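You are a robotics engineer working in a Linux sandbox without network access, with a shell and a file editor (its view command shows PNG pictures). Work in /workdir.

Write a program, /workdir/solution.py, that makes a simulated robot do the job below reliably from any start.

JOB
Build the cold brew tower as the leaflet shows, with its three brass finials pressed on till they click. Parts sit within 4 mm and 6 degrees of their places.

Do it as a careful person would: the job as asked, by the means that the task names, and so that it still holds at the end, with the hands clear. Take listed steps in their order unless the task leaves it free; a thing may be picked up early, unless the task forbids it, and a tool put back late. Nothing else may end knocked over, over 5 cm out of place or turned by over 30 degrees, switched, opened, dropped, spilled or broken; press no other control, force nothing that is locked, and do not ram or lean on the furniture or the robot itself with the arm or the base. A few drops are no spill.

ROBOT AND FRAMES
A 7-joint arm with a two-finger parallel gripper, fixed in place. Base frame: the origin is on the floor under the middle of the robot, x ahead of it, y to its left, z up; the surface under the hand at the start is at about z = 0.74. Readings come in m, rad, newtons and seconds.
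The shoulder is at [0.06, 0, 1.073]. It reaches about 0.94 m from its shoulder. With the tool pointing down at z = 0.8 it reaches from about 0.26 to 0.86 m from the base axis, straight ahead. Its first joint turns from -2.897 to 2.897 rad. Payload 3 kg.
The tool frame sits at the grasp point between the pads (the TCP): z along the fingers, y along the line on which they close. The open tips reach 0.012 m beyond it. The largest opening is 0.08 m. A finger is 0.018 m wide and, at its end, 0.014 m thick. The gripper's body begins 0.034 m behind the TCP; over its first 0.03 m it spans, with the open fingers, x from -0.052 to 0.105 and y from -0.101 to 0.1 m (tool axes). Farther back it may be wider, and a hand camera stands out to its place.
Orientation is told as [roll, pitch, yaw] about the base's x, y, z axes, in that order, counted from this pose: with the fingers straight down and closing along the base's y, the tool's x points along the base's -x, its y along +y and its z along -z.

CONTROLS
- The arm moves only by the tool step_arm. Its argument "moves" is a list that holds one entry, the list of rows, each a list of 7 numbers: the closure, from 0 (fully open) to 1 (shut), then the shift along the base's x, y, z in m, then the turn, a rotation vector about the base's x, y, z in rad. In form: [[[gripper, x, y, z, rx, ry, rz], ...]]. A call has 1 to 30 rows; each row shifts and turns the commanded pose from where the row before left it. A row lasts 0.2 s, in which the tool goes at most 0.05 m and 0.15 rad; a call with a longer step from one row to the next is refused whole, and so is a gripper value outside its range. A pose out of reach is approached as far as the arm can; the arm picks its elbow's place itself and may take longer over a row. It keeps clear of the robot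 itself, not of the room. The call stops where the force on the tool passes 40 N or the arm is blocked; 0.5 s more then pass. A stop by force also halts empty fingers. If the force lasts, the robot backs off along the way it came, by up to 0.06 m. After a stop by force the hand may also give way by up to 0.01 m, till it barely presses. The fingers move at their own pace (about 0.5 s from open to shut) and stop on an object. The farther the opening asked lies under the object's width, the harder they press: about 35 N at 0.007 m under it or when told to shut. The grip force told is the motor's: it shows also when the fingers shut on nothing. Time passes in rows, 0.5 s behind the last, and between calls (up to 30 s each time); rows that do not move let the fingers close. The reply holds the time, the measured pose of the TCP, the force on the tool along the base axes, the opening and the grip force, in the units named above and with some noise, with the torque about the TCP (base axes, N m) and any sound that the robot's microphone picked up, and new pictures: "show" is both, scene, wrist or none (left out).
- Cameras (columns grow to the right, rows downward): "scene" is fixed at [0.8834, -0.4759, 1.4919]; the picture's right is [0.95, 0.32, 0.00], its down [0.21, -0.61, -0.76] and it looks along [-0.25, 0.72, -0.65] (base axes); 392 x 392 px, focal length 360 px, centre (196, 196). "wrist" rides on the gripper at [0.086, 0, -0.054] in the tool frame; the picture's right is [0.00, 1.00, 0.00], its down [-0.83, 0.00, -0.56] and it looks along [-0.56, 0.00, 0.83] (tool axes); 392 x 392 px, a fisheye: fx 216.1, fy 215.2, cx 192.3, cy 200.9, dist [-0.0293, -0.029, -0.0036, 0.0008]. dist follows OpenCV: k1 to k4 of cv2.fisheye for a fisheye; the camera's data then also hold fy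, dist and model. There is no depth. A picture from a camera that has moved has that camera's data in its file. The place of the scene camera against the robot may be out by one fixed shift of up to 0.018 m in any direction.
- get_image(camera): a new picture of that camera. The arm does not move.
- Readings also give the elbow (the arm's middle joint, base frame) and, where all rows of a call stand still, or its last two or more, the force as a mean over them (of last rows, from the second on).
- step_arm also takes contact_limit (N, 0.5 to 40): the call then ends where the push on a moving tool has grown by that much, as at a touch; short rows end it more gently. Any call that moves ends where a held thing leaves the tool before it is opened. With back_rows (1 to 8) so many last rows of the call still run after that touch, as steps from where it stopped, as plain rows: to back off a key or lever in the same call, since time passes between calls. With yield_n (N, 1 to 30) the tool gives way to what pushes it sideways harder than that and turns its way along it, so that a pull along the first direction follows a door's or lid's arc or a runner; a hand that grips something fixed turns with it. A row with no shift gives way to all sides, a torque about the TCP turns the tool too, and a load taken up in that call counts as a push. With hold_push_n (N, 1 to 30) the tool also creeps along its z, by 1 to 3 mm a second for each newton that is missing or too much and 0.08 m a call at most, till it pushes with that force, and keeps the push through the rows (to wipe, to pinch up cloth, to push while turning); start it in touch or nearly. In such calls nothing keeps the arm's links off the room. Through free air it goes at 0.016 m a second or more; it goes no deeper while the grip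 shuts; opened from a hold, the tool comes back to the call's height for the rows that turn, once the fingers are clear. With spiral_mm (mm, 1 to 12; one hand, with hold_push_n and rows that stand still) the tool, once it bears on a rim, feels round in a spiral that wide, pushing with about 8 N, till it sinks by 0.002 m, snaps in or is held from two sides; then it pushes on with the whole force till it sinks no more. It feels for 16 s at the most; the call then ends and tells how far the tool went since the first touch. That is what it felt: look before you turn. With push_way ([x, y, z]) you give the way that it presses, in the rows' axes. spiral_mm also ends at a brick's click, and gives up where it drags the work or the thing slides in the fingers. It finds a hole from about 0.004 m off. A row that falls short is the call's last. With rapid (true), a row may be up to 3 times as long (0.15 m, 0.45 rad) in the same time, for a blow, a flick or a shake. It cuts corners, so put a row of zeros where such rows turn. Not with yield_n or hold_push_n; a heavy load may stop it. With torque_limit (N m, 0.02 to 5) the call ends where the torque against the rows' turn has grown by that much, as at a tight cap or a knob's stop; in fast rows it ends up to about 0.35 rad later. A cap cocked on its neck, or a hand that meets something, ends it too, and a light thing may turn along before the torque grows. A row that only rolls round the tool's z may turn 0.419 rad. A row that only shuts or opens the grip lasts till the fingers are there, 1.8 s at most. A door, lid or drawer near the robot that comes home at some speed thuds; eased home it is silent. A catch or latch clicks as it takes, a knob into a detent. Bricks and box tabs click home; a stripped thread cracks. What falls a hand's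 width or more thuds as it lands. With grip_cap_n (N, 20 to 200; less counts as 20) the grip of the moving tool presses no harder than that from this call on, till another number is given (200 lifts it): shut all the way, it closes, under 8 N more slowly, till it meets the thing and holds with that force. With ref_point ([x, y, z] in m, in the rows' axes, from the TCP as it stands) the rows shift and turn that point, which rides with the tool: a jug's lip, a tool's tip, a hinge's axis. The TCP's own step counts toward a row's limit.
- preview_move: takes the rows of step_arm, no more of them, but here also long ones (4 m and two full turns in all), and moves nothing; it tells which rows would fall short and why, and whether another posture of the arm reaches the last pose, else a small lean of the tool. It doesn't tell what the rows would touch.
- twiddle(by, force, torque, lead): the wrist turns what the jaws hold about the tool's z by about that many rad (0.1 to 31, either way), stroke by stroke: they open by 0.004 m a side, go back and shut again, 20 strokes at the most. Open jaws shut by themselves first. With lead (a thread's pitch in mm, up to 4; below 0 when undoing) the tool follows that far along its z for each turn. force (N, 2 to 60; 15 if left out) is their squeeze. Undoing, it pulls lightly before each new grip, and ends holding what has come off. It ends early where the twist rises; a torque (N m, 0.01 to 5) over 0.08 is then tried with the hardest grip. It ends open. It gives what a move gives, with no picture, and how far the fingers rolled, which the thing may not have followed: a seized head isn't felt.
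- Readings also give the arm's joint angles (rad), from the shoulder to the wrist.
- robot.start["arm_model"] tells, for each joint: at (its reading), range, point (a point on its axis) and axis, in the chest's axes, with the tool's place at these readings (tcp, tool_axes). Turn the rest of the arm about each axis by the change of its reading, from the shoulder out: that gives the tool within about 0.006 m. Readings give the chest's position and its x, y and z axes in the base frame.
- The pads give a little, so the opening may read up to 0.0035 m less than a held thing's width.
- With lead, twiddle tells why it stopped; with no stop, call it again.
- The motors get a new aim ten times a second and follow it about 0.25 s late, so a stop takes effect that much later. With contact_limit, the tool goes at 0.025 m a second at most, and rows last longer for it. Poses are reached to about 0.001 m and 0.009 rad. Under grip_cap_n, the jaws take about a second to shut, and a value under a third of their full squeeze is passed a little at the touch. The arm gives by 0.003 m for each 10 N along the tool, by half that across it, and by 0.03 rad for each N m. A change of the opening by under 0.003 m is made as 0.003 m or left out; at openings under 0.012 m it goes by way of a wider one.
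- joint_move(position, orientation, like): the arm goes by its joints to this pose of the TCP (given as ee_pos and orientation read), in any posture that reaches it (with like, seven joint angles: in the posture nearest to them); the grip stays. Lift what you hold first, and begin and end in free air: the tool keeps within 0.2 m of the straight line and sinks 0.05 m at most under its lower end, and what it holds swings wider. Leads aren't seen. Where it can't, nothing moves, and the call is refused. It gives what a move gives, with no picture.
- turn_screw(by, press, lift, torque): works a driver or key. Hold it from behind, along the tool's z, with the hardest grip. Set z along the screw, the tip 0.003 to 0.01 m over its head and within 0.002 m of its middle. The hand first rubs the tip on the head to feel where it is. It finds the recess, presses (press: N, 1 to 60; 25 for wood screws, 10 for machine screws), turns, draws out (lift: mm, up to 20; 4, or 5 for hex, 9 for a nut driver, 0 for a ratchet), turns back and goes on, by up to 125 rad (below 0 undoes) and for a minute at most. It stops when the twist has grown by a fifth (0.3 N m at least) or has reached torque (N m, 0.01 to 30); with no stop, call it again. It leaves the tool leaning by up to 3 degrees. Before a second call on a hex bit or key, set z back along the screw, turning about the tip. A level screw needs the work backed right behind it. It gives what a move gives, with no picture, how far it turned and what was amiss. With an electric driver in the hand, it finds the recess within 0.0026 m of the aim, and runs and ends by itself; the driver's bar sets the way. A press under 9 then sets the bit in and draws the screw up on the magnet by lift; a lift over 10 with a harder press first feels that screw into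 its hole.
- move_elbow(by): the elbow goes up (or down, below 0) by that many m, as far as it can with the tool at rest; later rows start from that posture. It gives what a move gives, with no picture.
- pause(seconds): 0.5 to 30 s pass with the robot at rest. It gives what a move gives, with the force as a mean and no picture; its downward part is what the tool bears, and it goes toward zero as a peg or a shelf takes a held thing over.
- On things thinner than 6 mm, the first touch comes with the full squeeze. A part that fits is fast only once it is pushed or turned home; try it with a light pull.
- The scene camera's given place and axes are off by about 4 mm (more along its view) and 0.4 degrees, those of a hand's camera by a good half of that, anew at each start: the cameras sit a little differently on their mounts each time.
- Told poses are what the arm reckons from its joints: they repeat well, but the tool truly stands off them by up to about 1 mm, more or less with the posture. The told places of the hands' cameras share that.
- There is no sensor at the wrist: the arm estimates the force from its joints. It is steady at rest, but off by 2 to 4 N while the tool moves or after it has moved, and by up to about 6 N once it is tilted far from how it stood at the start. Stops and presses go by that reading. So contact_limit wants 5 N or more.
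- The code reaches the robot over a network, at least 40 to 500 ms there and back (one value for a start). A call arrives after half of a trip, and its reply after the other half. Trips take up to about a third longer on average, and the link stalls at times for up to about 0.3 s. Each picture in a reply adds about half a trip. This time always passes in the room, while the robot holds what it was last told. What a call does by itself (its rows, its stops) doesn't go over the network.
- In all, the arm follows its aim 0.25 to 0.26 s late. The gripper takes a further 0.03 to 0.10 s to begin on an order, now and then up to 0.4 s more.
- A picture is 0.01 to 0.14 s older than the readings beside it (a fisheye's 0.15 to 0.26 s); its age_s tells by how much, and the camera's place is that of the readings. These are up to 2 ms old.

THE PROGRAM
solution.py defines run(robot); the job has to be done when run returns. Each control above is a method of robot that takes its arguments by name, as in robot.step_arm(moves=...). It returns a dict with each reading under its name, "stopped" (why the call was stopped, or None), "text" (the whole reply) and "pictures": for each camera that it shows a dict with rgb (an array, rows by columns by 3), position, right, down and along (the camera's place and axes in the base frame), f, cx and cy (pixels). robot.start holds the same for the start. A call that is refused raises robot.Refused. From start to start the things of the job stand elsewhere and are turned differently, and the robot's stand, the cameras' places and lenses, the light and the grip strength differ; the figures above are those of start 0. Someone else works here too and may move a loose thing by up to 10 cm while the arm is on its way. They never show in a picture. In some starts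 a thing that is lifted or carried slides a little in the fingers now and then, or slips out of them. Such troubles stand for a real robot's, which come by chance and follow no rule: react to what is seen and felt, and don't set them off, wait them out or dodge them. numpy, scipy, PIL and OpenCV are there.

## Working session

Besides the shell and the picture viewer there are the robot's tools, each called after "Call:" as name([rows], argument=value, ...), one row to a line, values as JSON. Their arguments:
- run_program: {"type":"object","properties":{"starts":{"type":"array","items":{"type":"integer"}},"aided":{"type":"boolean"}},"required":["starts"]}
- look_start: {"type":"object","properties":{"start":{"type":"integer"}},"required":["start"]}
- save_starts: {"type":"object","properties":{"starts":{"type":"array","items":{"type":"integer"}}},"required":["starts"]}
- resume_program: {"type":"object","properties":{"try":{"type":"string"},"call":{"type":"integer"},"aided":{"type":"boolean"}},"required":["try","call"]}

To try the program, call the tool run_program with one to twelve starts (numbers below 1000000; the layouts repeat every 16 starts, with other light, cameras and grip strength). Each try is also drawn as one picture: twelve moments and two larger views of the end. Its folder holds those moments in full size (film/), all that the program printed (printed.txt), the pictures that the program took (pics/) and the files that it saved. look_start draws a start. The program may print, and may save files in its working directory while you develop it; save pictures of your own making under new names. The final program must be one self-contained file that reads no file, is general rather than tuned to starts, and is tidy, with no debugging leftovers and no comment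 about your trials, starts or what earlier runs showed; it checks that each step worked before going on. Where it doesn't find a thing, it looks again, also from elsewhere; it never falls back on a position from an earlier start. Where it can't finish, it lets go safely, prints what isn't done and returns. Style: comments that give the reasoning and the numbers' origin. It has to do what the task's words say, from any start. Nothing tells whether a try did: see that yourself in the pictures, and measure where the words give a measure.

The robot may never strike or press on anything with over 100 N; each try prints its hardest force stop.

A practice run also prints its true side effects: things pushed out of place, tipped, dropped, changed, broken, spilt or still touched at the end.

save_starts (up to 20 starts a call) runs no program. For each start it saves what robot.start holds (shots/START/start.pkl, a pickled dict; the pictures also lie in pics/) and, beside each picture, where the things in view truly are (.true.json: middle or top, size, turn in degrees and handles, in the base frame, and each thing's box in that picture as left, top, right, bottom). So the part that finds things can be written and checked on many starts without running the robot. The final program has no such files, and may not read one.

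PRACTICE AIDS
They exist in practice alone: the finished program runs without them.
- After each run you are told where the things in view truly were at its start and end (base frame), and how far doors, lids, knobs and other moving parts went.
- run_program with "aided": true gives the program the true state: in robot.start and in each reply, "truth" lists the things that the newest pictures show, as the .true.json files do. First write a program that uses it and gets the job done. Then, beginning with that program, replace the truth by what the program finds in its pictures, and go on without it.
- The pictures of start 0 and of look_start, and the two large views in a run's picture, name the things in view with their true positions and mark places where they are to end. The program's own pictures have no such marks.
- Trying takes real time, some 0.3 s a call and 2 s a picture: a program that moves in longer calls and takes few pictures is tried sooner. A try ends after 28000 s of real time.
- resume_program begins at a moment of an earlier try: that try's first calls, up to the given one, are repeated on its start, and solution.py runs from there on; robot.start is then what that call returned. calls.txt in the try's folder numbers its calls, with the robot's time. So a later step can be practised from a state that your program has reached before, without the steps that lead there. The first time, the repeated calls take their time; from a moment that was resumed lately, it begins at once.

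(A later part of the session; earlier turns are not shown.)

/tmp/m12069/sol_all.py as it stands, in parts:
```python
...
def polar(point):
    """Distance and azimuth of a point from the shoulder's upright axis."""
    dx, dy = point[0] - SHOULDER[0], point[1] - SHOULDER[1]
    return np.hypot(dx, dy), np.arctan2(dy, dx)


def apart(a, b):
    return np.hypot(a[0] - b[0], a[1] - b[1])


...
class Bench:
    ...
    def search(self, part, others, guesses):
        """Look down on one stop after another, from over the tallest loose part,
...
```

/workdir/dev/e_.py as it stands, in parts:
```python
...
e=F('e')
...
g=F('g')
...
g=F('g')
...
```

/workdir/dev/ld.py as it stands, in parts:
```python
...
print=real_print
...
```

Call:
run_program(starts=[118,119,120,121,122,123,124,125,126,127,128,129])

```text
start 118: the program ran to its end; ended at 1135 s after 539 calls; force stops 0; side effects: none; picture: runs/041_start118/film.png
truly, at the start (base frame, m): round tower base middle [0.509, 0.368, 0.753], turned -45.0 degrees; long walnut post middle [0.445, 0.761, 0.829], turned -73.0 degrees; short beech post middle [0.404, 0.723, 0.825], turned -73.0 degrees; long walnut post middle [0.459, 0.713, 0.829], turned -73.0 degrees; short beech post middle [0.419, 0.675, 0.825], turned -73.0 degrees; long walnut post middle [0.474, 0.665, 0.829], turned -73.0 degrees; short beech post middle [0.433, 0.627, 0.825], turned -73.0 degrees; three-armed shelf middle [0.331, 0.489, 0.746], turned -44.0 degrees; three-armed shelf middle [0.2, 0.639, 0.746], turned -17.0 degrees; cork coaster middle [0.687, 0.392, 0.748], turned 67.0 degrees; straight glass carafe middle [0.701, 0.234, 0.776], turned 151.0 degrees; white drip lid middle [0.668, 0.158, 0.748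], turned 141.0 degrees; short grounds glass middle [0.773, 0.325, 0.768], turned 60.0 degrees; stemmed steel filter middle [0.578, 0.039, 0.78], turned 95.0 degrees; red shower lid middle [0.808, 0.028, 0.748], turned 79.0 degrees; tall water glass middle [0.555, 0.184, 0.777], turned -75.0 degrees
truly, at the end (base frame, m): round tower base middle [0.56, 0.353, 0.753], turned -43.0 degrees; long walnut post middle [0.493, 0.368, 0.831], turned -86.0 degrees; short beech post middle [0.493, 0.368, 0.959], turned -104.0 degrees; long walnut post middle [0.606, 0.403, 0.831], turned -97.0 degrees; short beech post middle [0.606, 0.403, 0.959], turned -99.0 degrees; long walnut post middle [0.58, 0.288, 0.831], turned -113.0 degrees; short beech post middle [0.58, 0.288, 0.959], turned -103.0 degrees; three-armed shelf middle [0.572, 0.366, 0.892], turned -43.0 degrees; three-armed shelf middle [0.571, 0.366, 1.004], turned -43.0 degrees; cork coaster middle [0.56, 0.354, 0.77], turned 54.0 degrees; straight glass carafe middle [0.561, 0.354, 0.81], turned 179.0 degrees; white drip lid middle [0.56, 0.354, 0.848], turned 166.0 degrees; short grounds glass middle [0.561, 0.354, 0.906], turned 71.0 degrees; stemmed steel filter middle [0.56, 0.354, 0.923], turned 127.0 degrees; red shower lid middle [0.56, 0.354, 0.936], turned 113.0 degrees; tall water glass middle [0.56, 0.353, 1.027], turned -61.0 degrees
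calibration: the base did not stay where it was seen
  396 SLID carafe hand [-0.212  0.995 13.384] [-8, -8, 95, 89]
  591 SLID red lid hand [-1.353  0.93   3.091] [16, 16, 50, 53]
  773 SLID shelf hand [-0.222  0.815  2.306] [31, 31, 57, 93]
finial 3: the finial slipped out of the fingers
  943 SLID finial hand [-6.067  0.407  0.012] [3, 3, 4, 3, -1]
  948 SLID finial hand [2.632 0.001 0.   ] [1, 2, 5, -1, -5]
 1037 SLID needle hand [-0.071  0.812 15.702] [-9, -9, 3, -9]
blue lid: the blue lid slipped out of the fingers
The tower is built.
built 21 clicks 3

start 119: the program ran to its end; ended at 1312 s after 534 calls; force stops 0; side effects: none; picture: runs/041_start119/film.png
truly, at the start (base frame, m): round tower base middle [0.523, 0.315, 0.753], turned -45.0 degrees; long walnut post middle [0.551, 0.702, 0.829], turned -64.0 degrees; short beech post middle [0.517, 0.657, 0.825], turned -64.0 degrees; long walnut post middle [0.573, 0.657, 0.829], turned -64.0 degrees; short beech post middle [0.539, 0.612, 0.825], turned -64.0 degrees; long walnut post middle [0.595, 0.612, 0.829], turned -64.0 degrees; short beech post middle [0.561, 0.567, 0.825], turned -64.0 degrees; three-armed shelf middle [0.343, 0.408, 0.746], turned -142.0 degrees; three-armed shelf middle [0.201, 0.56, 0.746], turned 15.0 degrees; cork coaster middle [0.389, 0.238, 0.748], turned -23.0 degrees; straight glass carafe middle [0.593, -0.079, 0.776], turned 58.0 degrees; white drip lid middle [0.616, 0.164, 0.748], turned 173.0 degrees; short grounds glass middle [0.867, 0.08, 0.768], turned -23.0 degrees; stemmed steel filter middle [0.708, 0.107, 0.78], turned -122.0 degrees; red shower lid middle [0.704, -0.132, 0.748], turned -46.0 degrees; tall water glass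 middle [0.627, 0.029, 0.777], turned 176.0 degrees
truly, at the end (base frame, m): round tower base middle [0.523, 0.315, 0.753], turned -45.0 degrees; long walnut post middle [0.457, 0.332, 0.831], turned -79.0 degrees; short beech post middle [0.458, 0.332, 0.959], turned -79.0 degrees; long walnut post middle [0.571, 0.364, 0.831], turned -101.0 degrees; short beech post middle [0.571, 0.364, 0.959], turned -100.0 degrees; long walnut post middle [0.541, 0.25, 0.831], turned -105.0 degrees; short beech post middle [0.541, 0.25, 0.959], turned -105.0 degrees; three-armed shelf middle [0.528, 0.299, 0.892], turned -165.0 degrees; three-armed shelf middle [0.535, 0.328, 1.004], turned -45.0 degrees; cork coaster middle [0.525, 0.315, 0.77], turned -11.0 degrees; straight glass carafe middle [0.524, 0.315, 0.81], turned 83.0 degrees; white drip lid middle [0.525, 0.315, 0.848], turned -97.0 degrees; short grounds glass middle [0.523, 0.316, 0.906], turned 6.0 degrees; stemmed steel filter middle [0.524, 0.316, 0.923], turned -97.0 degrees; red shower lid middle [0.523, 0.317, 0.936], turned -1.0 degrees; tall water glass middle [0.524, 0.315, 1.027], turned -153.0 degrees
  191 SLID finial hand [0.071 0.651 0.939] [6, 6, 10, 5]
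The tower is built.
built 21 clicks 3

start 120: the program ran to its end; ended at 1230 s after 548 calls; force stops 0; side effects: none; picture: runs/041_start120/film.png
truly, at the start (base frame, m): round tower base middle [0.656, 0.293, 0.753], turned 49.0 degrees; long walnut post middle [0.483, 0.6, 0.829], turned -27.0 degrees; short beech post middle [0.482, 0.544, 0.825], turned -27.0 degrees; long walnut post middle [0.527, 0.577, 0.829], turned -27.0 degrees; short beech post middle [0.527, 0.522, 0.825], turned -27.0 degrees; long walnut post middle [0.572, 0.555, 0.829], turned -27.0 degrees; short beech post middle [0.571, 0.499, 0.825], turned -27.0 degrees; three-armed shelf middle [0.381, 0.314, 0.746], turned -14.0 degrees; three-armed shelf middle [0.171, 0.446, 0.746], turned 65.0 degrees; cork coaster middle [0.596, 0.136, 0.748], turned -61.0 degrees; straight glass carafe middle [0.673, 0.071, 0.776], turned -69.0 degrees; white drip lid middle [0.712, 0.0, 0.748], turned 43.0 degrees; short grounds glass middle [0.781, -0.099, 0.768], turned 18.0 degrees; stemmed steel filter middle [0.59, 0.008, 0.78], turned 93.0 degrees; red shower lid middle [0.638, -0.081, 0.748], turned -32.0 degrees; tall water glass middle [0.778, 0.171, 0.777], turned -79.0 degrees
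truly, at the end (base frame, m): round tower base middle [0.656, 0.293, 0.753], turned 49.0 degrees; long walnut post middle [0.605, 0.338, 0.831], turned -50.0 degrees; short beech post middle [0.605, 0.337, 0.959], turned -48.0 degrees; long walnut post middle [0.721, 0.315, 0.831], turned -10.0 degrees; short beech post middle [0.721, 0.315, 0.959], turned -20.0 degrees; long walnut post middle [0.643, 0.227, 0.831], turned -14.0 degrees; short beech post middle [0.643, 0.226, 0.959], turned -21.0 degrees; three-armed shelf middle [0.672, 0.299, 0.892], turned -71.0 degrees; three-armed shelf middle [0.643, 0.303, 1.004], turned 49.0 degrees; cork coaster middle [0.657, 0.294, 0.77], turned -45.0 degrees; straight glass carafe middle [0.657, 0.293, 0.81], turned -56.0 degrees; white drip lid middle [0.658, 0.293, 0.848], turned 83.0 degrees; short grounds glass middle [0.655, 0.293, 0.906], turned 54.0 degrees; stemmed steel filter middle [0.655, 0.293, 0.923], turned 117.0 degrees; red shower lid middle [0.655, 0.294, 0.936], turned 0.0 degrees; tall water glass middle [0.656, 0.293, 1.027], turned 62.0 degrees
walnut post 1: the water glass slipped out of the fingers
walnut post 1: the water glass slipped out of the fingers
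  304 SLID water glass hand [-3.944  0.42   1.292] [39, 39, 97, 67, 94]
  399 SLID walnut post hand [0.017 0.631 2.056] [2, 2, 8, 3]
  658 SLID grounds glass hand [ 0.717  0.768 26.12 ] [-20, -20, 111, 111]
  916 SLID shelf hand [-0.038  0.422  3.128] [3, 3, 50, 101]
The tower is built.
built 21 clicks 3

start 121: the program ran to its end; ended at 1069 s after 470 calls; force stops 0; side effects: none; picture: runs/041_start121/film.png
truly, at the start (base frame, m): round tower base middle [0.648, 0.294, 0.753], turned -46.0 degrees; long walnut post middle [0.503, 0.686, 0.829], turned -49.0 degrees; short beech post middle [0.482, 0.634, 0.825], turned -49.0 degrees; long walnut post middle [0.536, 0.649, 0.829], turned -49.0 degrees; short beech post middle [0.515, 0.597, 0.825], turned -49.0 degrees; long walnut post middle [0.569, 0.611, 0.829], turned -49.0 degrees; short beech post middle [0.548, 0.559, 0.825], turned -49.0 degrees; three-armed shelf middle [0.452, 0.424, 0.746], turned -29.0 degrees; three-armed shelf middle [0.326, 0.603, 0.746], turned 46.0 degrees; cork coaster middle [0.706, 0.105, 0.748], turned -52.0 degrees; straight glass carafe middle [0.804, 0.122, 0.776], turned 74.0 degrees; white drip lid middle [0.521, 0.185, 0.748], turned -110.0 degrees; short grounds glass middle [0.769, 0.012, 0.768], turned -68.0 degrees; stemmed steel filter middle [0.85, 0.226, 0.78], turned -71.0 degrees; red shower lid middle [0.81, -0.101, 0.748], turned -107.0 degrees; tall water glass middle [0.906, 0.001, 0.777], turned 18.0 degrees
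truly, at the end (base frame, m): round tower base middle [0.648, 0.294, 0.753], turned -46.0 degrees; long walnut post middle [0.583, 0.313, 0.831], turned -74.0 degrees; short beech post middle [0.665, 0.228, 0.959], turned -114.0 degrees; long walnut post middle [0.696, 0.342, 0.831], turned -104.0 degrees; short beech post middle [0.583, 0.313, 0.959], turned -70.0 degrees; long walnut post middle [0.664, 0.228, 0.831], turned -108.0 degrees; short beech post middle [0.697, 0.341, 0.959], turned -109.0 degrees; three-armed shelf middle [0.66, 0.307, 0.892], turned -46.0 degrees; three-armed shelf middle [0.632, 0.298, 1.004], turned 74.0 degrees; cork coaster middle [0.648, 0.294, 0.77], turned -12.0 degrees; straight glass carafe middle [0.647, 0.293, 0.81], turned 111.0 degrees; white drip lid middle [0.646, 0.293, 0.848], turned -86.0 degrees; short grounds glass middle [0.647, 0.295, 0.906], turned -42.0 degrees; stemmed steel filter middle [0.647, 0.295, 0.923], turned -80.0 degrees; red shower lid middle [0.647, 0.295, 0.936], turned -73.0 degrees; tall water glass middle [0.648, 0.294, 1.027], turned 45.0 degrees
  152 SLID blue lid hand [-0.591  0.271  0.659] [60, 60, 57, 63]
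  773 SLID shelf hand [-0.013  0.284  3.708] [15, 15, 65, 118]
finial 3: the finial slipped out of the fingers
needle: the needle slipped out of the fingers
needle: no room for a grip on the needle
needle: no room for a grip on the needle
needle: no room for a grip on the needle
needle: no room for a grip on the needle
needle: no room for a grip on the needle
Not done: gave up on the needle; still to be placed: needle, blue lid
built 19 clicks 3

start 122: the program ran to its end; ended at 1160 s after 490 calls; force stops 0; side effects: none; picture: runs/041_start122/film.png
truly, at the start (base frame, m): round tower base middle [0.522, 0.32, 0.753], turned -43.0 degrees; long walnut post middle [0.556, 0.676, 0.829], turned -69.0 degrees; short beech post middle [0.519, 0.635, 0.825], turned -69.0 degrees; long walnut post middle [0.574, 0.629, 0.829], turned -69.0 degrees; short beech post middle [0.537, 0.588, 0.825], turned -69.0 degrees; long walnut post middle [0.592, 0.583, 0.829], turned -69.0 degrees; short beech post middle [0.555, 0.541, 0.825], turned -69.0 degrees; three-armed shelf middle [0.346, 0.423, 0.746], turned -36.0 degrees; three-armed shelf middle [0.127, 0.53, 0.746], turned 123.0 degrees; cork coaster middle [0.557, -0.054, 0.748], turned -173.0 degrees; straight glass carafe middle [0.639, 0.185, 0.776], turned -37.0 degrees; white drip lid middle [0.368, 0.144, 0.748], turned -76.0 degrees; short grounds glass middle [0.479, 0.131, 0.768], turned -115.0 degrees; stemmed steel filter middle [0.638, -0.008, 0.78], turned 34.0 degrees; red shower lid middle [0.767, 0.222, 0.748], turned -113.0 degrees; tall water glass middle [0.688, 0.075, 0.777], turned 141.0 degrees
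truly, at the end (base frame, m): round tower base middle [0.522, 0.32, 0.753], turned -43.0 degrees; long walnut post middle [0.455, 0.336, 0.831], turned -82.0 degrees; short beech post middle [0.541, 0.255, 0.959], turned -106.0 degrees; long walnut post middle [0.568, 0.369, 0.831], turned -93.0 degrees; short beech post middle [0.455, 0.336, 0.959], turned -79.0 degrees; long walnut post middle [0.541, 0.255, 0.831], turned -109.0 degrees; short beech post middle [0.569, 0.369, 0.959], turned -100.0 degrees; three-armed shelf middle [0.534, 0.333, 0.892], turned -44.0 degrees; three-armed shelf middle [0.505, 0.324, 1.004], turned 77.0 degrees; cork coaster middle [0.521, 0.32, 0.77], turned -119.0 degrees; straight glass carafe middle [0.521, 0.319, 0.81], turned 74.0 degrees; white drip lid middle [0.521, 0.318, 0.848], turned -52.0 degrees; short grounds glass middle [0.521, 0.32, 0.906], turned -98.0 degrees; stemmed steel filter middle [0.521, 0.32, 0.923], turned 69.0 degrees; red shower lid middle [0.522, 0.321, 0.936], turned -96.0 degrees; tall water glass middle [0.521, 0.319, 1.027], turned 169.0 degrees
The tower is built.
built 21 clicks 3

start 123: the program ran to its end; ended at 1223 s after 528 calls; force stops 0; side effects: none; picture: runs/041_start123/film.png
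truly, at the start (base frame, m): round tower base middle [0.574, 0.276, 0.753], turned -49.0 degrees; long walnut post middle [0.453, 0.641, 0.829], turned -52.0 degrees; short beech post middle [0.429, 0.59, 0.825], turned -52.0 degrees; long walnut post middle [0.484, 0.601, 0.829], turned -52.0 degrees; short beech post middle [0.46, 0.551, 0.825], turned -52.0 degrees; long walnut post middle [0.515, 0.562, 0.829], turned -52.0 degrees; short beech post middle [0.491, 0.511, 0.825], turned -52.0 degrees; three-armed shelf middle [0.629, 0.68, 0.746], turned -10.0 degrees; three-armed shelf middle [0.315, 0.435, 0.746], turned 129.0 degrees; cork coaster middle [0.721, -0.061, 0.748], turned -39.0 degrees; straight glass carafe middle [0.944, -0.031, 0.776], turned 25.0 degrees; white drip lid middle [0.775, -0.155, 0.748], turned -121.0 degrees; short grounds glass middle [0.848, 0.105, 0.768], turned -135.0 degrees; stemmed steel filter middle [0.782, 0.039, 0.78], turned -86.0 degrees; red shower lid middle [0.864, -0.127, 0.748], turned 165.0 degrees; tall water glass middle [0.767, 0.192, 0.777], turned 106.0 degrees
truly, at the end (base frame, m): round tower base middle [0.574, 0.276, 0.753], turned -49.0 degrees; long walnut post middle [0.51, 0.298, 0.831], turned -77.0 degrees; short beech post middle [0.626, 0.321, 0.959], turned -80.0 degrees; long walnut post middle [0.587, 0.209, 0.831], turned -115.0 degrees; short beech post middle [0.587, 0.208, 0.959], turned -114.0 degrees; long walnut post middle [0.626, 0.32, 0.831], turned -83.0 degrees; short beech post middle [0.51, 0.298, 0.959], turned -68.0 degrees; three-armed shelf middle [0.578, 0.259, 1.004], turned -169.0 degrees; three-armed shelf middle [0.558, 0.281, 0.892], turned 71.0 degrees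; cork coaster middle [0.573, 0.275, 0.77], turned 8.0 degrees; straight glass carafe middle [0.574, 0.275, 0.81], turned 159.0 degrees; white drip lid middle [0.573, 0.275, 0.848], turned -66.0 degrees; short grounds glass middle [0.574, 0.275, 0.906], turned -104.0 degrees; stemmed steel filter middle [0.574, 0.276, 0.923], turned -60.0 degrees; red shower lid middle [0.574, 0.275, 0.936], turned -158.0 degrees; tall water glass middle [0.574, 0.275, 1.027], turned 159.0 degrees
  890 SLID shelf hand [ 1.76  -0.366  0.509] [109, 109, 107, 113]
The tower is built.
built 21 clicks 3

start 124: the program ran to its end; ended at 1144 s after 491 calls; force stops 0; side effects: none; picture: runs/041_start124/film.png
truly, at the start (base frame, m): round tower base middle [0.524, 0.312, 0.753], turned -48.0 degrees; long walnut post middle [0.498, 0.722, 0.829], turned -50.0 degrees; short beech post middle [0.476, 0.671, 0.825], turned -50.0 degrees; long walnut post middle [0.531, 0.684, 0.829], turned -50.0 degrees; short beech post middle [0.508, 0.633, 0.825], turned -50.0 degrees; long walnut post middle [0.563, 0.646, 0.829], turned -50.0 degrees; short beech post middle [0.54, 0.594, 0.825], turned -50.0 degrees; three-armed shelf middle [0.423, 0.53, 0.746], turned 147.0 degrees; three-armed shelf middle [0.245, 0.454, 0.746], turned -145.0 degrees; cork coaster middle [0.438, 0.118, 0.748], turned -53.0 degrees; straight glass carafe middle [0.578, 0.15, 0.776], turned -52.0 degrees; white drip lid middle [0.37, 0.24, 0.748], turned 165.0 degrees; short grounds glass middle [0.725, -0.139, 0.768], turned 60.0 degrees; stemmed steel filter middle [0.698, 0.246, 0.78], turned 72.0 degrees; red shower lid middle [0.738, 0.006, 0.748], turned 63.0 degrees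; tall water glass middle [0.558, 0.0, 0.777], turned 48.0 degrees
truly, at the end (base frame, m): round tower base middle [0.524, 0.312, 0.753], turned -48.0 degrees; long walnut post middle [0.459, 0.333, 0.831], turned -68.0 degrees; short beech post middle [0.46, 0.333, 0.959], turned -69.0 degrees; long walnut post middle [0.575, 0.357, 0.831], turned -101.0 degrees; short beech post middle [0.537, 0.246, 0.959], turned -108.0 degrees; long walnut post middle [0.538, 0.246, 0.831], turned -105.0 degrees; short beech post middle [0.575, 0.358, 0.959], turned -76.0 degrees; three-armed shelf middle [0.528, 0.295, 1.004], turned -168.0 degrees; three-armed shelf middle [0.528, 0.295, 0.892], turned -168.0 degrees; cork coaster middle [0.524, 0.312, 0.77], turned -27.0 degrees; straight glass carafe middle [0.524, 0.311, 0.81], turned -5.0 degrees; white drip lid middle [0.523, 0.311, 0.848], turned 170.0 degrees; short grounds glass middle [0.525, 0.312, 0.906], turned 106.0 degrees; stemmed steel filter middle [0.525, 0.312, 0.923], turned 86.0 degrees; red shower lid middle [0.524, 0.312, 0.936], turned 96.0 degrees; tall water glass middle [0.525, 0.312, 1.027], turned 82.0 degrees
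  458 SLID shelf hand [-0.858  0.276  0.055] [80, 80, 77, 81]
The tower is built.
built 21 clicks 3

start 125: the program ran to its end; ended at 996 s after 463 calls; force stops 0; side effects: none; picture: runs/041_start125/film.png
truly, at the start (base frame, m): round tower base middle [0.509, 0.281, 0.753], turned -41.0 degrees; long walnut post middle [0.506, 0.693, 0.829], turned -49.0 degrees; short beech post middle [0.484, 0.641, 0.825], turned -49.0 degrees; long walnut post middle [0.538, 0.655, 0.829], turned -49.0 degrees; short beech post middle [0.517, 0.603, 0.825], turned -49.0 degrees; long walnut post middle [0.571, 0.617, 0.829], turned -49.0 degrees; short beech post middle [0.549, 0.565, 0.825], turned -49.0 degrees; three-armed shelf middle [0.336, 0.412, 0.746], turned -35.0 degrees; three-armed shelf middle [0.16, 0.514, 0.746], turned 148.0 degrees; cork coaster middle [0.732, 0.258, 0.748], turned 172.0 degrees; straight glass carafe middle [0.618, 0.147, 0.776], turned -170.0 degrees; white drip lid middle [0.78, 0.182, 0.748], turned 24.0 degrees; short grounds glass middle [0.658, 0.352, 0.768], turned 54.0 degrees; stemmed steel filter middle [0.739, -0.037, 0.78], turned 104.0 degrees; red shower lid middle [0.675, 0.018, 0.748], turned -5.0 degrees; tall water glass middle [0.67, 0.494, 0.777], turned 11.0 degrees
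truly, at the end (base frame, m): round tower base middle [0.509, 0.281, 0.753], turned -41.0 degrees; long walnut post middle [0.442, 0.294, 0.831], turned -68.0 degrees; short beech post middle [0.553, 0.331, 0.959], turned -82.0 degrees; long walnut post middle [0.553, 0.332, 0.831], turned -99.0 degrees; short beech post middle [0.53, 0.216, 0.959], turned -107.0 degrees; long walnut post middle [0.53, 0.216, 0.831], turned -105.0 degrees; short beech post middle [0.442, 0.294, 0.959], turned -61.0 degrees; three-armed shelf middle [0.52, 0.294, 0.892], turned -41.0 degrees; three-armed shelf middle [0.492, 0.284, 1.004], turned 79.0 degrees; cork coaster middle [0.509, 0.282, 0.77], turned -139.0 degrees; straight glass carafe middle [0.509, 0.282, 0.81], turned -54.0 degrees; white drip lid middle [0.51, 0.283, 0.848], turned 60.0 degrees; short grounds glass middle [0.508, 0.28, 0.906], turned 45.0 degrees; stemmed steel filter middle [0.509, 0.281, 0.923], turned 138.0 degrees; red shower lid middle [0.509, 0.281, 0.936], turned 25.0 degrees; tall water glass middle [0.509, 0.281, 1.027], turned 44.0 degrees
The tower is built.
built 21 clicks 3

start 126: the program ran to its end; ended at 1248 s after 486 calls; force stops 0; side effects: none; picture: runs/041_start126/film.png
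truly, at the start (base frame, m): round tower base middle [0.485, 0.369, 0.753], turned -46.0 degrees; long walnut post middle [0.41, 0.713, 0.829], turned -57.0 degrees; short beech post middle [0.381, 0.665, 0.825], turned -57.0 degrees; long walnut post middle [0.437, 0.67, 0.829], turned -57.0 degrees; short beech post middle [0.408, 0.622, 0.825], turned -57.0 degrees; long walnut post middle [0.464, 0.628, 0.829], turned -57.0 degrees; short beech post middle [0.435, 0.58, 0.825], turned -57.0 degrees; three-armed shelf middle [0.321, 0.513, 0.746], turned -134.0 degrees; three-armed shelf middle [0.195, 0.732, 0.746], turned 39.0 degrees; cork coaster middle [0.493, 0.148, 0.748], turned 60.0 degrees; straight glass carafe middle [0.576, 0.219, 0.776], turned 113.0 degrees; white drip lid middle [0.677, -0.048, 0.748], turned 84.0 degrees; short grounds glass middle [0.733, 0.425, 0.768], turned 154.0 degrees; stemmed steel filter middle [0.66, 0.078, 0.78], turned 11.0 degrees; red shower lid middle [0.773, 0.206, 0.748], turned 164.0 degrees; tall water glass middle [0.628, 0.47, 0.777], turned 140.0 degrees
truly, at the end (base frame, m): round tower base middle [0.485, 0.369, 0.753], turned -46.0 degrees; long walnut post middle [0.42, 0.387, 0.831], turned -74.0 degrees; short beech post middle [0.42, 0.387, 0.959], turned -75.0 degrees; long walnut post middle [0.502, 0.302, 0.831], turned -104.0 degrees; short beech post middle [0.534, 0.416, 0.959], turned -97.0 degrees; long walnut post middle [0.534, 0.416, 0.831], turned -74.0 degrees; short beech post middle [0.502, 0.302, 0.959], turned -100.0 degrees; three-armed shelf middle [0.497, 0.38, 0.892], turned -46.0 degrees; three-armed shelf middle [0.498, 0.38, 1.004], turned -46.0 degrees; cork coaster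 middle [0.485, 0.369, 0.77], turned 86.0 degrees; straight glass carafe middle [0.486, 0.369, 0.81], turned 146.0 degrees; white drip lid middle [0.486, 0.369, 0.848], turned 134.0 degrees; short grounds glass middle [0.485, 0.368, 0.906], turned 142.0 degrees; stemmed steel filter middle [0.486, 0.368, 0.923], turned 44.0 degrees; red shower lid middle [0.486, 0.368, 0.936], turned -162.0 degrees; tall water glass middle [0.486, 0.369, 1.027], turned 141.0 degrees
  373 SLID coaster hand [-0.869 -0.233  0.439] [46, 46, 42, 61]
  514 SLID shelf hand [-0.994  0.801  0.051] [101, 101, 98, 102]
The tower is built.
built 21 clicks 3

start 127: the program ran to its end; ended at 1139 s after 532 calls; force stops 0; side effects: none; picture: runs/041_start127/film.png
truly, at the start (base frame, m): round tower base middle [0.438, 0.368, 0.753], turned -45.0 degrees; long walnut post middle [0.413, 0.789, 0.829], turned -79.0 degrees; short beech post middle [0.369, 0.755, 0.825], turned -79.0 degrees; long walnut post middle [0.423, 0.74, 0.829], turned -79.0 degrees; short beech post middle [0.378, 0.706, 0.825], turned -79.0 degrees; long walnut post middle [0.432, 0.691, 0.829], turned -79.0 degrees; short beech post middle [0.388, 0.657, 0.825], turned -79.0 degrees; three-armed shelf middle [0.195, 0.401, 0.746], turned -58.0 degrees; three-armed shelf middle [0.108, 0.684, 0.746], turned 11.0 degrees; cork coaster middle [0.59, 0.011, 0.748], turned -46.0 degrees; straight glass carafe middle [0.56, 0.468, 0.776], turned -23.0 degrees; white drip lid middle [0.751, 0.291, 0.748], turned -126.0 degrees; short grounds glass middle [0.602, 0.131, 0.768], turned 50.0 degrees; stemmed steel filter middle [0.675, 0.319, 0.78], turned -37.0 degrees; red shower lid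 middle [0.752, 0.096, 0.748], turned -62.0 degrees; tall water glass middle [0.8, 0.206, 0.777], turned 69.0 degrees
truly, at the end (base frame, m): round tower base middle [0.438, 0.368, 0.753], turned -45.0 degrees; long walnut post middle [0.372, 0.385, 0.831], turned -74.0 degrees; short beech post middle [0.372, 0.385, 0.959], turned -95.0 degrees; long walnut post middle [0.486, 0.416, 0.831], turned -99.0 degrees; short beech post middle [0.487, 0.416, 0.959], turned -101.0 degrees; long walnut post middle [0.456, 0.302, 0.831], turned -104.0 degrees; short beech post middle [0.456, 0.302, 0.959], turned -106.0 degrees; three-armed shelf middle [0.45, 0.38, 0.892], turned -45.0 degrees; three-armed shelf middle [0.45, 0.38, 1.004], turned -45.0 degrees; cork coaster middle [0.439, 0.368, 0.77], turned -31.0 degrees; straight glass carafe middle [0.438, 0.368, 0.81], turned -39.0 degrees; white drip lid middle [0.438, 0.367, 0.848], turned -22.0 degrees; short grounds glass middle [0.438, 0.368, 0.906], turned 80.0 degrees; stemmed steel filter middle [0.438, 0.367, 0.923], turned -13.0 degrees; red shower lid middle [0.438, 0.368, 0.936], turned -25.0 degrees; tall water glass middle [0.438, 0.368, 1.027], turned 98.0 degrees
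filter: the filter slipped out of the fingers
  765 SLID beech post hand [ 0.216 -0.817  1.63 ] [3, 3, 13, 8]
  808 SLID shelf hand [-1.604 -0.45   4.002] [28, 28, 41, 115]
needle: the needle slipped out of the fingers
The tower is built.
built 21 clicks 3

start 128: the program ran to its end; ended at 1242 s after 523 calls; force stops 0; side effects: none; picture: runs/041_start128/film.png
truly, at the start (base frame, m): round tower base middle [0.605, 0.228, 0.753], turned -60.0 degrees; long walnut post middle [0.5, 0.581, 0.829], turned -7.0 degrees; short beech post middle [0.518, 0.528, 0.825], turned -7.0 degrees; long walnut post middle [0.55, 0.574, 0.829], turned -7.0 degrees; short beech post middle [0.568, 0.521, 0.825], turned -7.0 degrees; long walnut post middle [0.599, 0.568, 0.829], turned -7.0 degrees; short beech post middle [0.618, 0.515, 0.825], turned -7.0 degrees; three-armed shelf middle [0.415, 0.35, 0.746], turned -26.0 degrees; three-armed shelf middle [0.219, 0.493, 0.746], turned 25.0 degrees; cork coaster middle [0.483, 0.075, 0.748], turned 148.0 degrees; straight glass carafe middle [0.815, 0.061, 0.776], turned 33.0 degrees; white drip lid middle [0.61, -0.087, 0.748], turned 27.0 degrees; short grounds glass middle [0.697, -0.054, 0.768], turned -25.0 degrees; stemmed steel filter middle [0.941, 0.035, 0.78], turned -149.0 degrees; red shower lid middle [0.75, 0.127, 0.748], turned 10.0 degrees; tall water glass middle [0.815, -0.056, 0.777], turned 59.0 degrees
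truly, at the end (base frame, m): round tower base middle [0.605, 0.228, 0.753], turned -60.0 degrees; long walnut post middle [0.545, 0.261, 0.831], turned -32.0 degrees; short beech post middle [0.545, 0.261, 0.959], turned -28.0 degrees; long walnut post middle [0.663, 0.262, 0.831], turned -13.0 degrees; short beech post middle [0.664, 0.262, 0.959], turned -20.0 degrees; long walnut post middle [0.605, 0.16, 0.831], turned -18.0 degrees; short beech post middle [0.605, 0.16, 0.959], turned -24.0 degrees; three-armed shelf middle [0.619, 0.237, 0.892], turned -59.0 degrees; three-armed shelf middle [0.62, 0.236, 1.004], turned -59.0 degrees; cork coaster middle [0.605, 0.229, 0.77], turned 170.0 degrees; straight glass carafe middle [0.605, 0.228, 0.81], turned 30.0 degrees; short grounds glass middle [0.605, 0.228, 0.906], turned 3.0 degrees; stemmed steel filter middle [0.604, 0.228, 0.923], turned -78.0 degrees; red shower lid middle [0.604, 0.228, 0.936], turned -87.0 degrees; tall water glass middle [0.605, 0.228, 1.027], turned 86.0 degrees; brass valve needle middle [0.605, 0.228, 1.047], turned -29.0 degrees
  196 SLID blue lid hand [-0.365  0.553  0.485] [57, 57, 55, 66]
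  200 SLID blue lid hand [-0.248  0.306 -0.033] [50, 64, 48, 69]
  899 SLID shelf hand [ 1.326  0.181 -0.619] [76, 75, 73, 80]
The tower is built.
built 21 clicks 3

start 129: the program ran to its end; ended at 1232 s after 524 calls; force stops 0; side effects: none; picture: runs/041_start129/film.png
truly, at the start (base frame, m): round tower base middle [0.545, 0.288, 0.753], turned -135.0 degrees; long walnut post middle [0.368, 0.665, 0.829], turned -7.0 degrees; short beech post middle [0.387, 0.612, 0.825], turned -7.0 degrees; long walnut post middle [0.418, 0.659, 0.829], turned -7.0 degrees; short beech post middle [0.436, 0.606, 0.825], turned -7.0 degrees; long walnut post middle [0.467, 0.652, 0.829], turned -7.0 degrees; short beech post middle [0.486, 0.6, 0.825], turned -7.0 degrees; three-armed shelf middle [0.308, 0.355, 0.746], turned -22.0 degrees; three-armed shelf middle [0.127, 0.516, 0.746], turned 93.0 degrees; cork coaster middle [0.42, 0.11, 0.748], turned -54.0 degrees; straight glass carafe middle [0.437, 0.204, 0.776], turned -40.0 degrees; white drip lid middle [0.739, -0.136, 0.748], turned -124.0 degrees; short grounds glass middle [0.536, 0.046, 0.768], turned 60.0 degrees; stemmed steel filter middle [0.787, 0.171, 0.78], turned 58.0 degrees; red shower lid middle [0.682, 0.018, 0.748], turned -52.0 degrees; tall water glass middle [0.706, 0.409, 0.777], turned -105.0 degrees
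truly, at the end (base frame, m): round tower base middle [0.546, 0.288, 0.753], turned -135.0 degrees; long walnut post middle [0.48, 0.271, 0.831], turned -40.0 degrees; short beech post middle [0.479, 0.271, 0.959], turned -36.0 degrees; short beech post middle [0.563, 0.353, 0.959], turned -10.0 degrees; long walnut post middle [0.593, 0.239, 0.831], turned -11.0 degrees; short beech post middle [0.594, 0.239, 0.959], turned -18.0 degrees; three-armed shelf middle [0.55, 0.304, 0.892], turned -16.0 degrees; three-armed shelf middle [0.55, 0.304, 1.004], turned -15.0 degrees; cork coaster middle [0.545, 0.286, 0.77], turned 76.0 degrees; straight glass carafe middle [0.545, 0.286, 0.81], turned 8.0 degrees; white drip lid middle [0.545, 0.285, 0.848], turned -35.0 degrees; short grounds glass middle [0.546, 0.288, 0.906], turned 85.0 degrees; stemmed steel filter middle [0.546, 0.287, 0.923], turned 75.0 degrees; red shower lid middle [0.546, 0.288, 0.936], turned -23.0 degrees; tall water glass middle [0.546, 0.288, 1.027], turned -106.0 degrees; brass valve needle middle [0.546, 0.289, 1.047], turned -31.0 degrees
The tower is built.
built 21 clicks 3
```

```bash
cd /workdir; grep -A30 "=== needle" runs/041_start121/notes.txt | cut -c1-200; ls runs/041_start121/pics | tail -8; grep -h FAULT runs/041*/notes.txt | head
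```

```text
 1008 === needle (call 453)
 1008 plan needle r 0.79 twist 0.00 pitch 0.00 lower 0.00
 1015   locate needle        sup 0.74 d [-1.5 -0.8  0. ] [0. 0. 0.]
 1017   locate needle        sup 0.77 d [-0.1 -0.2  0.1] [0. 0. 0.]
 1022 gripped needle 0.0095 26.9 servo 0.9
 1022   ref    needle        sup 0.67 d [ 0.2 -0.   0.1] [-0. -0. -0.]
 1029   !! stopped in row 7: the held thing left the tool; the commanded pose is now the measured one {'heard': 'thud'} [ 0.77  0.64 -0.09  1.51  0.06  0.99 -0.04]
PRINT needle: the needle slipped out of the fingers
 1034   rated 59/0.90(0.772 0.530 0.745 y-1.37 l1.57) 52/0.85(0.772 0.528 0.745 y1.77 l1.57) 50/0.82(0.770 0.529 0.747 y-1.39 l1.55) 49/0.81(0.771 0.529 0.746 y-1.36 l1.59)
 1034 again needle [0.772 0.53  0.745] lean 1.57 sup 0.90
 1042   rated 63/0.88(0.769 0.529 0.748 y-1.39 l1.55) 54/0.82(0.769 0.527 0.748 y1.76 l1.58) 44/0.72(0.770 0.529 0.747 y-1.35 l1.60) 43/0.72(0.772 0.529 0.745 y1.76 l1.57)
 1042 again close needle [0.769 0.529 0.748] lean 1.55 yaw -1.39 sup 0.88
 1042   locate needle        sup 0.84 d [-0.2  0.7 -0. ] [ 0. -0.  1.]
 1042   locate needle        sup 0.59 d [ 0.1 -0.1  0. ] [ 0.  0. -8.]
PRINT needle: no room for a grip on the needle
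PRINT needle: no room for a grip on the needle
PRINT needle: no room for a grip on the needle
PRINT needle: no room for a grip on the needle
PRINT needle: no room for a grip on the needle
 1069   locate base          sup 0.56 d [0.6 0.1 0.4] [ 0. -0.  2.]
PRINT Not done: gave up on the needle; still to be placed: needle, blue lid
516_wrist.json
516_wrist.png
519_wrist.json
519_wrist.png
520_wrist.json
520_wrist.png
523_wrist.json
523_wrist.png
```

View /workdir/runs/041_start121/film.png

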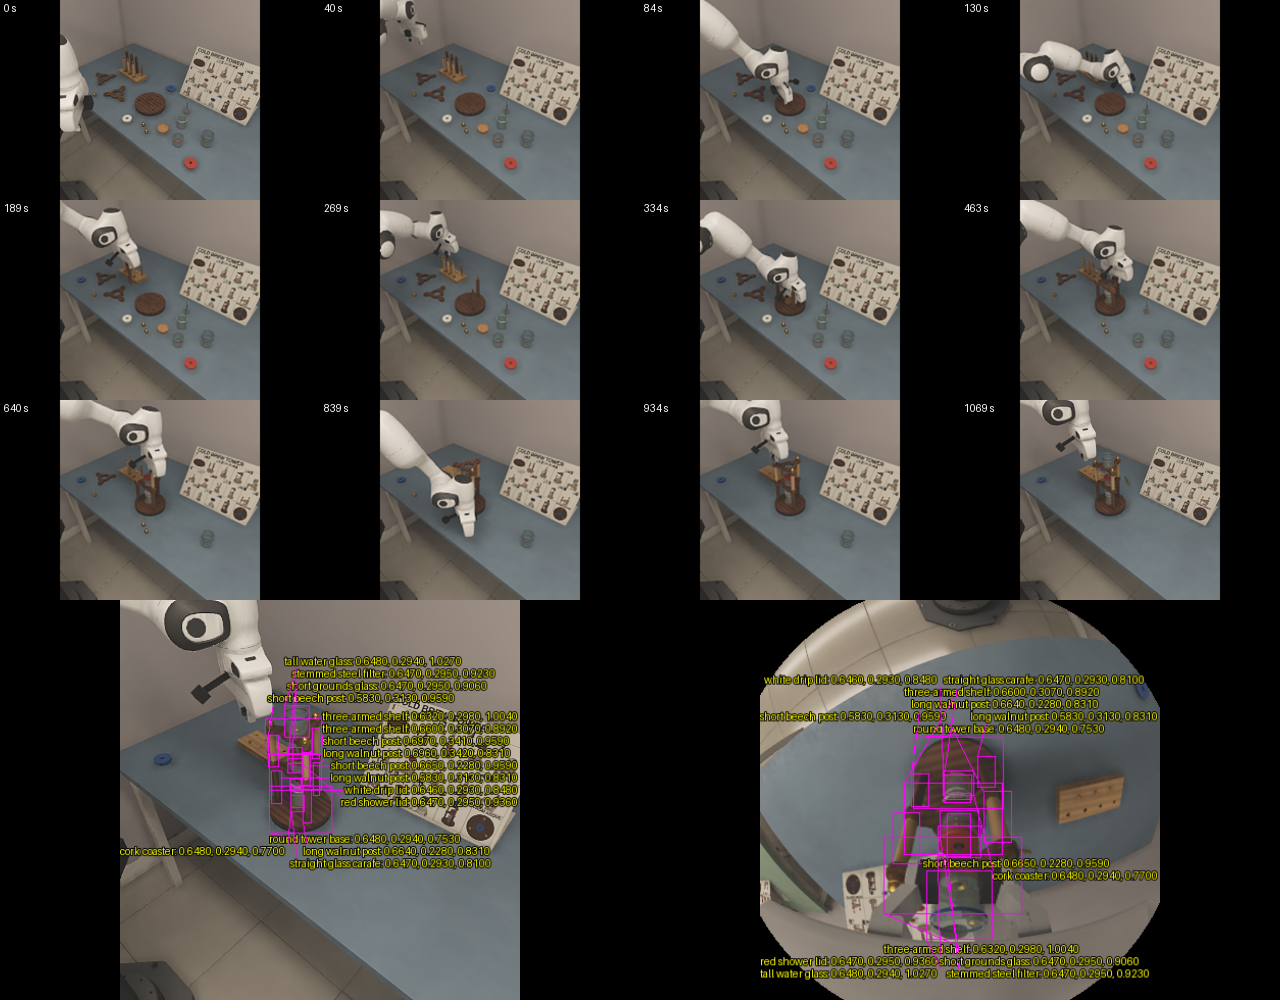

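```bash
cd /workdir/dev; cat > t48.py <<'EOF'
from ld import *
import pickle,glob,re
for d in sorted(sum([glob.glob('/workdir/runs/%s_*'%k) for k in ('029','032','035','038','039','041')],[])):
    L=open(d+'/notes.txt').read().splitlines()
    if not any('slipped' in l for l in L): continue
    mount,log=pickle.load(open(d+'/log.pkl','rb')); calls=[e for e in log if e[0]=='call']
    for i,l in enumerate(L):
        m=re.search(r'the ([a-z ]+) slipped',l)
        if not m: continue
        kind=m.group(1); g=[x for x in L[:i] if 'gripped' in x][-1]; tg=float(g.split()[0])
        c=next(c for c in calls if c[1]['clock']>tg+.6 and c[1]['opening']<.004 or c[1]['clock']>tg and 'left the tool' in (c[1]['stopped'] or ''))
        cg=min(calls,key=lambda c:abs(c[1]['clock']-tg))
        p=np.array(c[1]['ee_pos']); z0=cg[1]['ee_pos'][2]
        a=next((x for x in L[i:] if 'again close' in x),None)
        if not a: print(d[-12:],kind,'not found'); continue
        q=np.array([float(v) for v in re.search(r'\[(.*?)\]',a).group(1).split()]); lean=float(a.split('lean')[1].split()[0])
        print('%-14s %s t %4.1f lift %.3f went %.2f  rolled %.3f lean %.2f r %.2f'%(kind,d[-8:],c[1]['clock']-tg,p[2]-z0,apart(p,cg[1]['ee_pos']),apart(p,q),lean,polar(q)[0]))
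EOF
python3 t48.py | sort
```

```text
beech post     _start57 t  8.8 lift 0.085 went 0.18  rolled 0.000 lean 0.00 r 0.74
blue lid       _start52 t 11.4 lift 0.311 went 0.17  rolled 0.000 lean 0.00 r 0.70
blue lid       _start54 t  3.8 lift 0.117 went 0.00  rolled 0.003 lean 0.00 r 0.80
blue lid       _start74 t  3.8 lift 0.091 went 0.01  rolled 0.023 lean 0.00 r 0.68
blue lid       _start90 t  3.6 lift 0.091 went 0.10  rolled 0.051 lean 0.00 r 0.65
blue lid       start105 t  3.8 lift 0.089 went 0.01  rolled 0.030 lean 0.00 r 0.59
blue lid       start114 t  4.5 lift 0.091 went 0.09  rolled 0.020 lean 0.00 r 0.67
blue lid       start118 t  6.2 lift 0.164 went 0.24  rolled 0.021 lean 0.00 r 0.58
carafe         _start70 t  4.2 lift 0.178 went 0.00  rolled 0.041 lean 1.57 r 0.69
carafe         _start87 t  1.9 lift 0.046 went 0.00  rolled 0.006 lean 0.00 r 0.54
carafe         _start89 t  4.3 lift 0.136 went 0.00  rolled 0.081 lean 1.57 r 0.77
carafe         _start93 t  4.8 lift 0.154 went 0.00  rolled 0.073 lean 1.57 r 0.50
coaster        _start80 t  4.8 lift 0.206 went 0.03  rolled 0.029 lean 0.00 r 0.43
filter         _start58 t  9.5 lift 0.231 went 0.26  rolled 0.024 lean 0.00 r 0.57
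filter         _start85 t  4.3 lift 0.118 went 0.00  rolled 0.002 lean 0.00 r 0.55
filter         _start88 t  2.6 lift 0.035 went 0.00  rolled 0.001 lean 0.00 r 0.53
filter         _start94 t  9.8 lift 0.231 went 0.26  rolled 0.001 lean 0.00 r 0.57
filter         start127 t  1.7 lift 0.035 went 0.00  rolled 0.001 lean 0.00 r 0.69
finial         _start52 t  6.5 lift 0.317 went 0.02  rolled 0.016 lean 0.00 r 0.35
finial         _start57 t  1.7 lift 0.034 went 0.00  rolled 0.005 lean 0.00 r 0.56
finial         _start85 t  2.1 lift 0.024 went 0.00  rolled 0.006 lean 0.00 r 0.69
finial         _start88 t  5.6 lift 0.318 went 0.07  rolled 0.219 lean 1.57 r 0.45
finial         _start89 t  3.2 lift 0.092 went 0.00  rolled 0.005 lean 0.00 r 0.48
finial         _start89 t  3.8 lift 0.148 went 0.00  rolled 0.057 lean 1.57 r 0.53
finial         _start93 t  3.8 lift 0.131 went 0.00  rolled 0.052 lean 1.57 r 0.47
finial         _start94 t  4.9 lift 0.272 went 0.00  rolled 0.002 lean 0.00 r 0.38
finial         start105 t  2.5 lift 0.034 went 0.00  rolled 0.048 lean 1.57 r 0.55
finial         start117 t  4.7 lift 0.112 went 0.00  rolled 0.055 lean 1.57 r 0.40
finial         start118 t  1.7 lift 0.034 went 0.00  rolled 0.022 lean 1.57 r 0.39
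finial         start121 t  2.0 lift 0.027 went 0.00  rolled 0.007 lean 0.00 r 0.48
needle         start110 t  9.5 lift 0.361 went 0.13  rolled 0.066 lean 1.57 r 0.66
needle         start121 t  6.9 lift 0.094 went 0.12  rolled 0.180 lean 1.55 r 0.88
needle         start127 t  7.1 lift 0.094 went 0.12  rolled 0.010 lean 0.00 r 0.62
red lid        start105 t  9.0 lift 0.260 went 0.24  rolled 0.009 lean 0.00 r 0.70
shelf          _start52 t  2.5 lift 0.022 went 0.00  rolled 0.050 lean 0.00 r 0.53
shelf          _start52 t  2.6 lift 0.021 went 0.00  rolled 0.052 lean 0.00 r 0.67
shelf          _start54 t  2.0 lift 0.022 went 0.00  rolled 0.053 lean 0.00 r 0.54
shelf          _start57 t  2.2 lift 0.028 went 0.00  rolled 0.049 lean 0.00 r 0.66
shelf          _start81 t  3.6 lift 0.117 went 0.00  rolled 0.038 lean 0.00 r 0.43
shelf          _start87 t  1.8 lift 0.022 went 0.00  rolled 0.052 lean 0.00 r 0.56
shelf          _start89 t  1.8 lift 0.023 went 0.00  rolled 0.053 lean 0.00 r 0.65
shelf          start110 t  1.7 lift 0.022 went 0.00  rolled 0.053 lean 0.00 r 0.53
shelf          start110 t  3.7 lift 0.195 went 0.00  rolled 0.053 lean 0.00 r 0.53
shelf          start110 t  8.9 lift 0.229 went 0.29  rolled 0.052 lean 0.00 r 0.53
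walnut post    _start74 t  2.1 lift 0.054 went 0.00  rolled 0.000 lean 0.00 r 0.79
water glass    _start55 t  4.4 lift 0.108 went 0.02  rolled 0.129 lean 1.57 r 0.57
water glass    start112 t  2.6 lift 0.049 went 0.00  rolled 0.001 lean 0.00 r 0.73
water glass    start112 t  4.5 lift 0.109 went 0.02  rolled 0.093 lean 1.57 r 0.76
water glass    start120 t  3.7 lift 0.109 went 0.00  rolled 0.083 lean 1.57 r 0.68
water glass    start120 t  3.8 lift 0.078 went 0.00  rolled 0.085 lean 1.57 r 0.62
```

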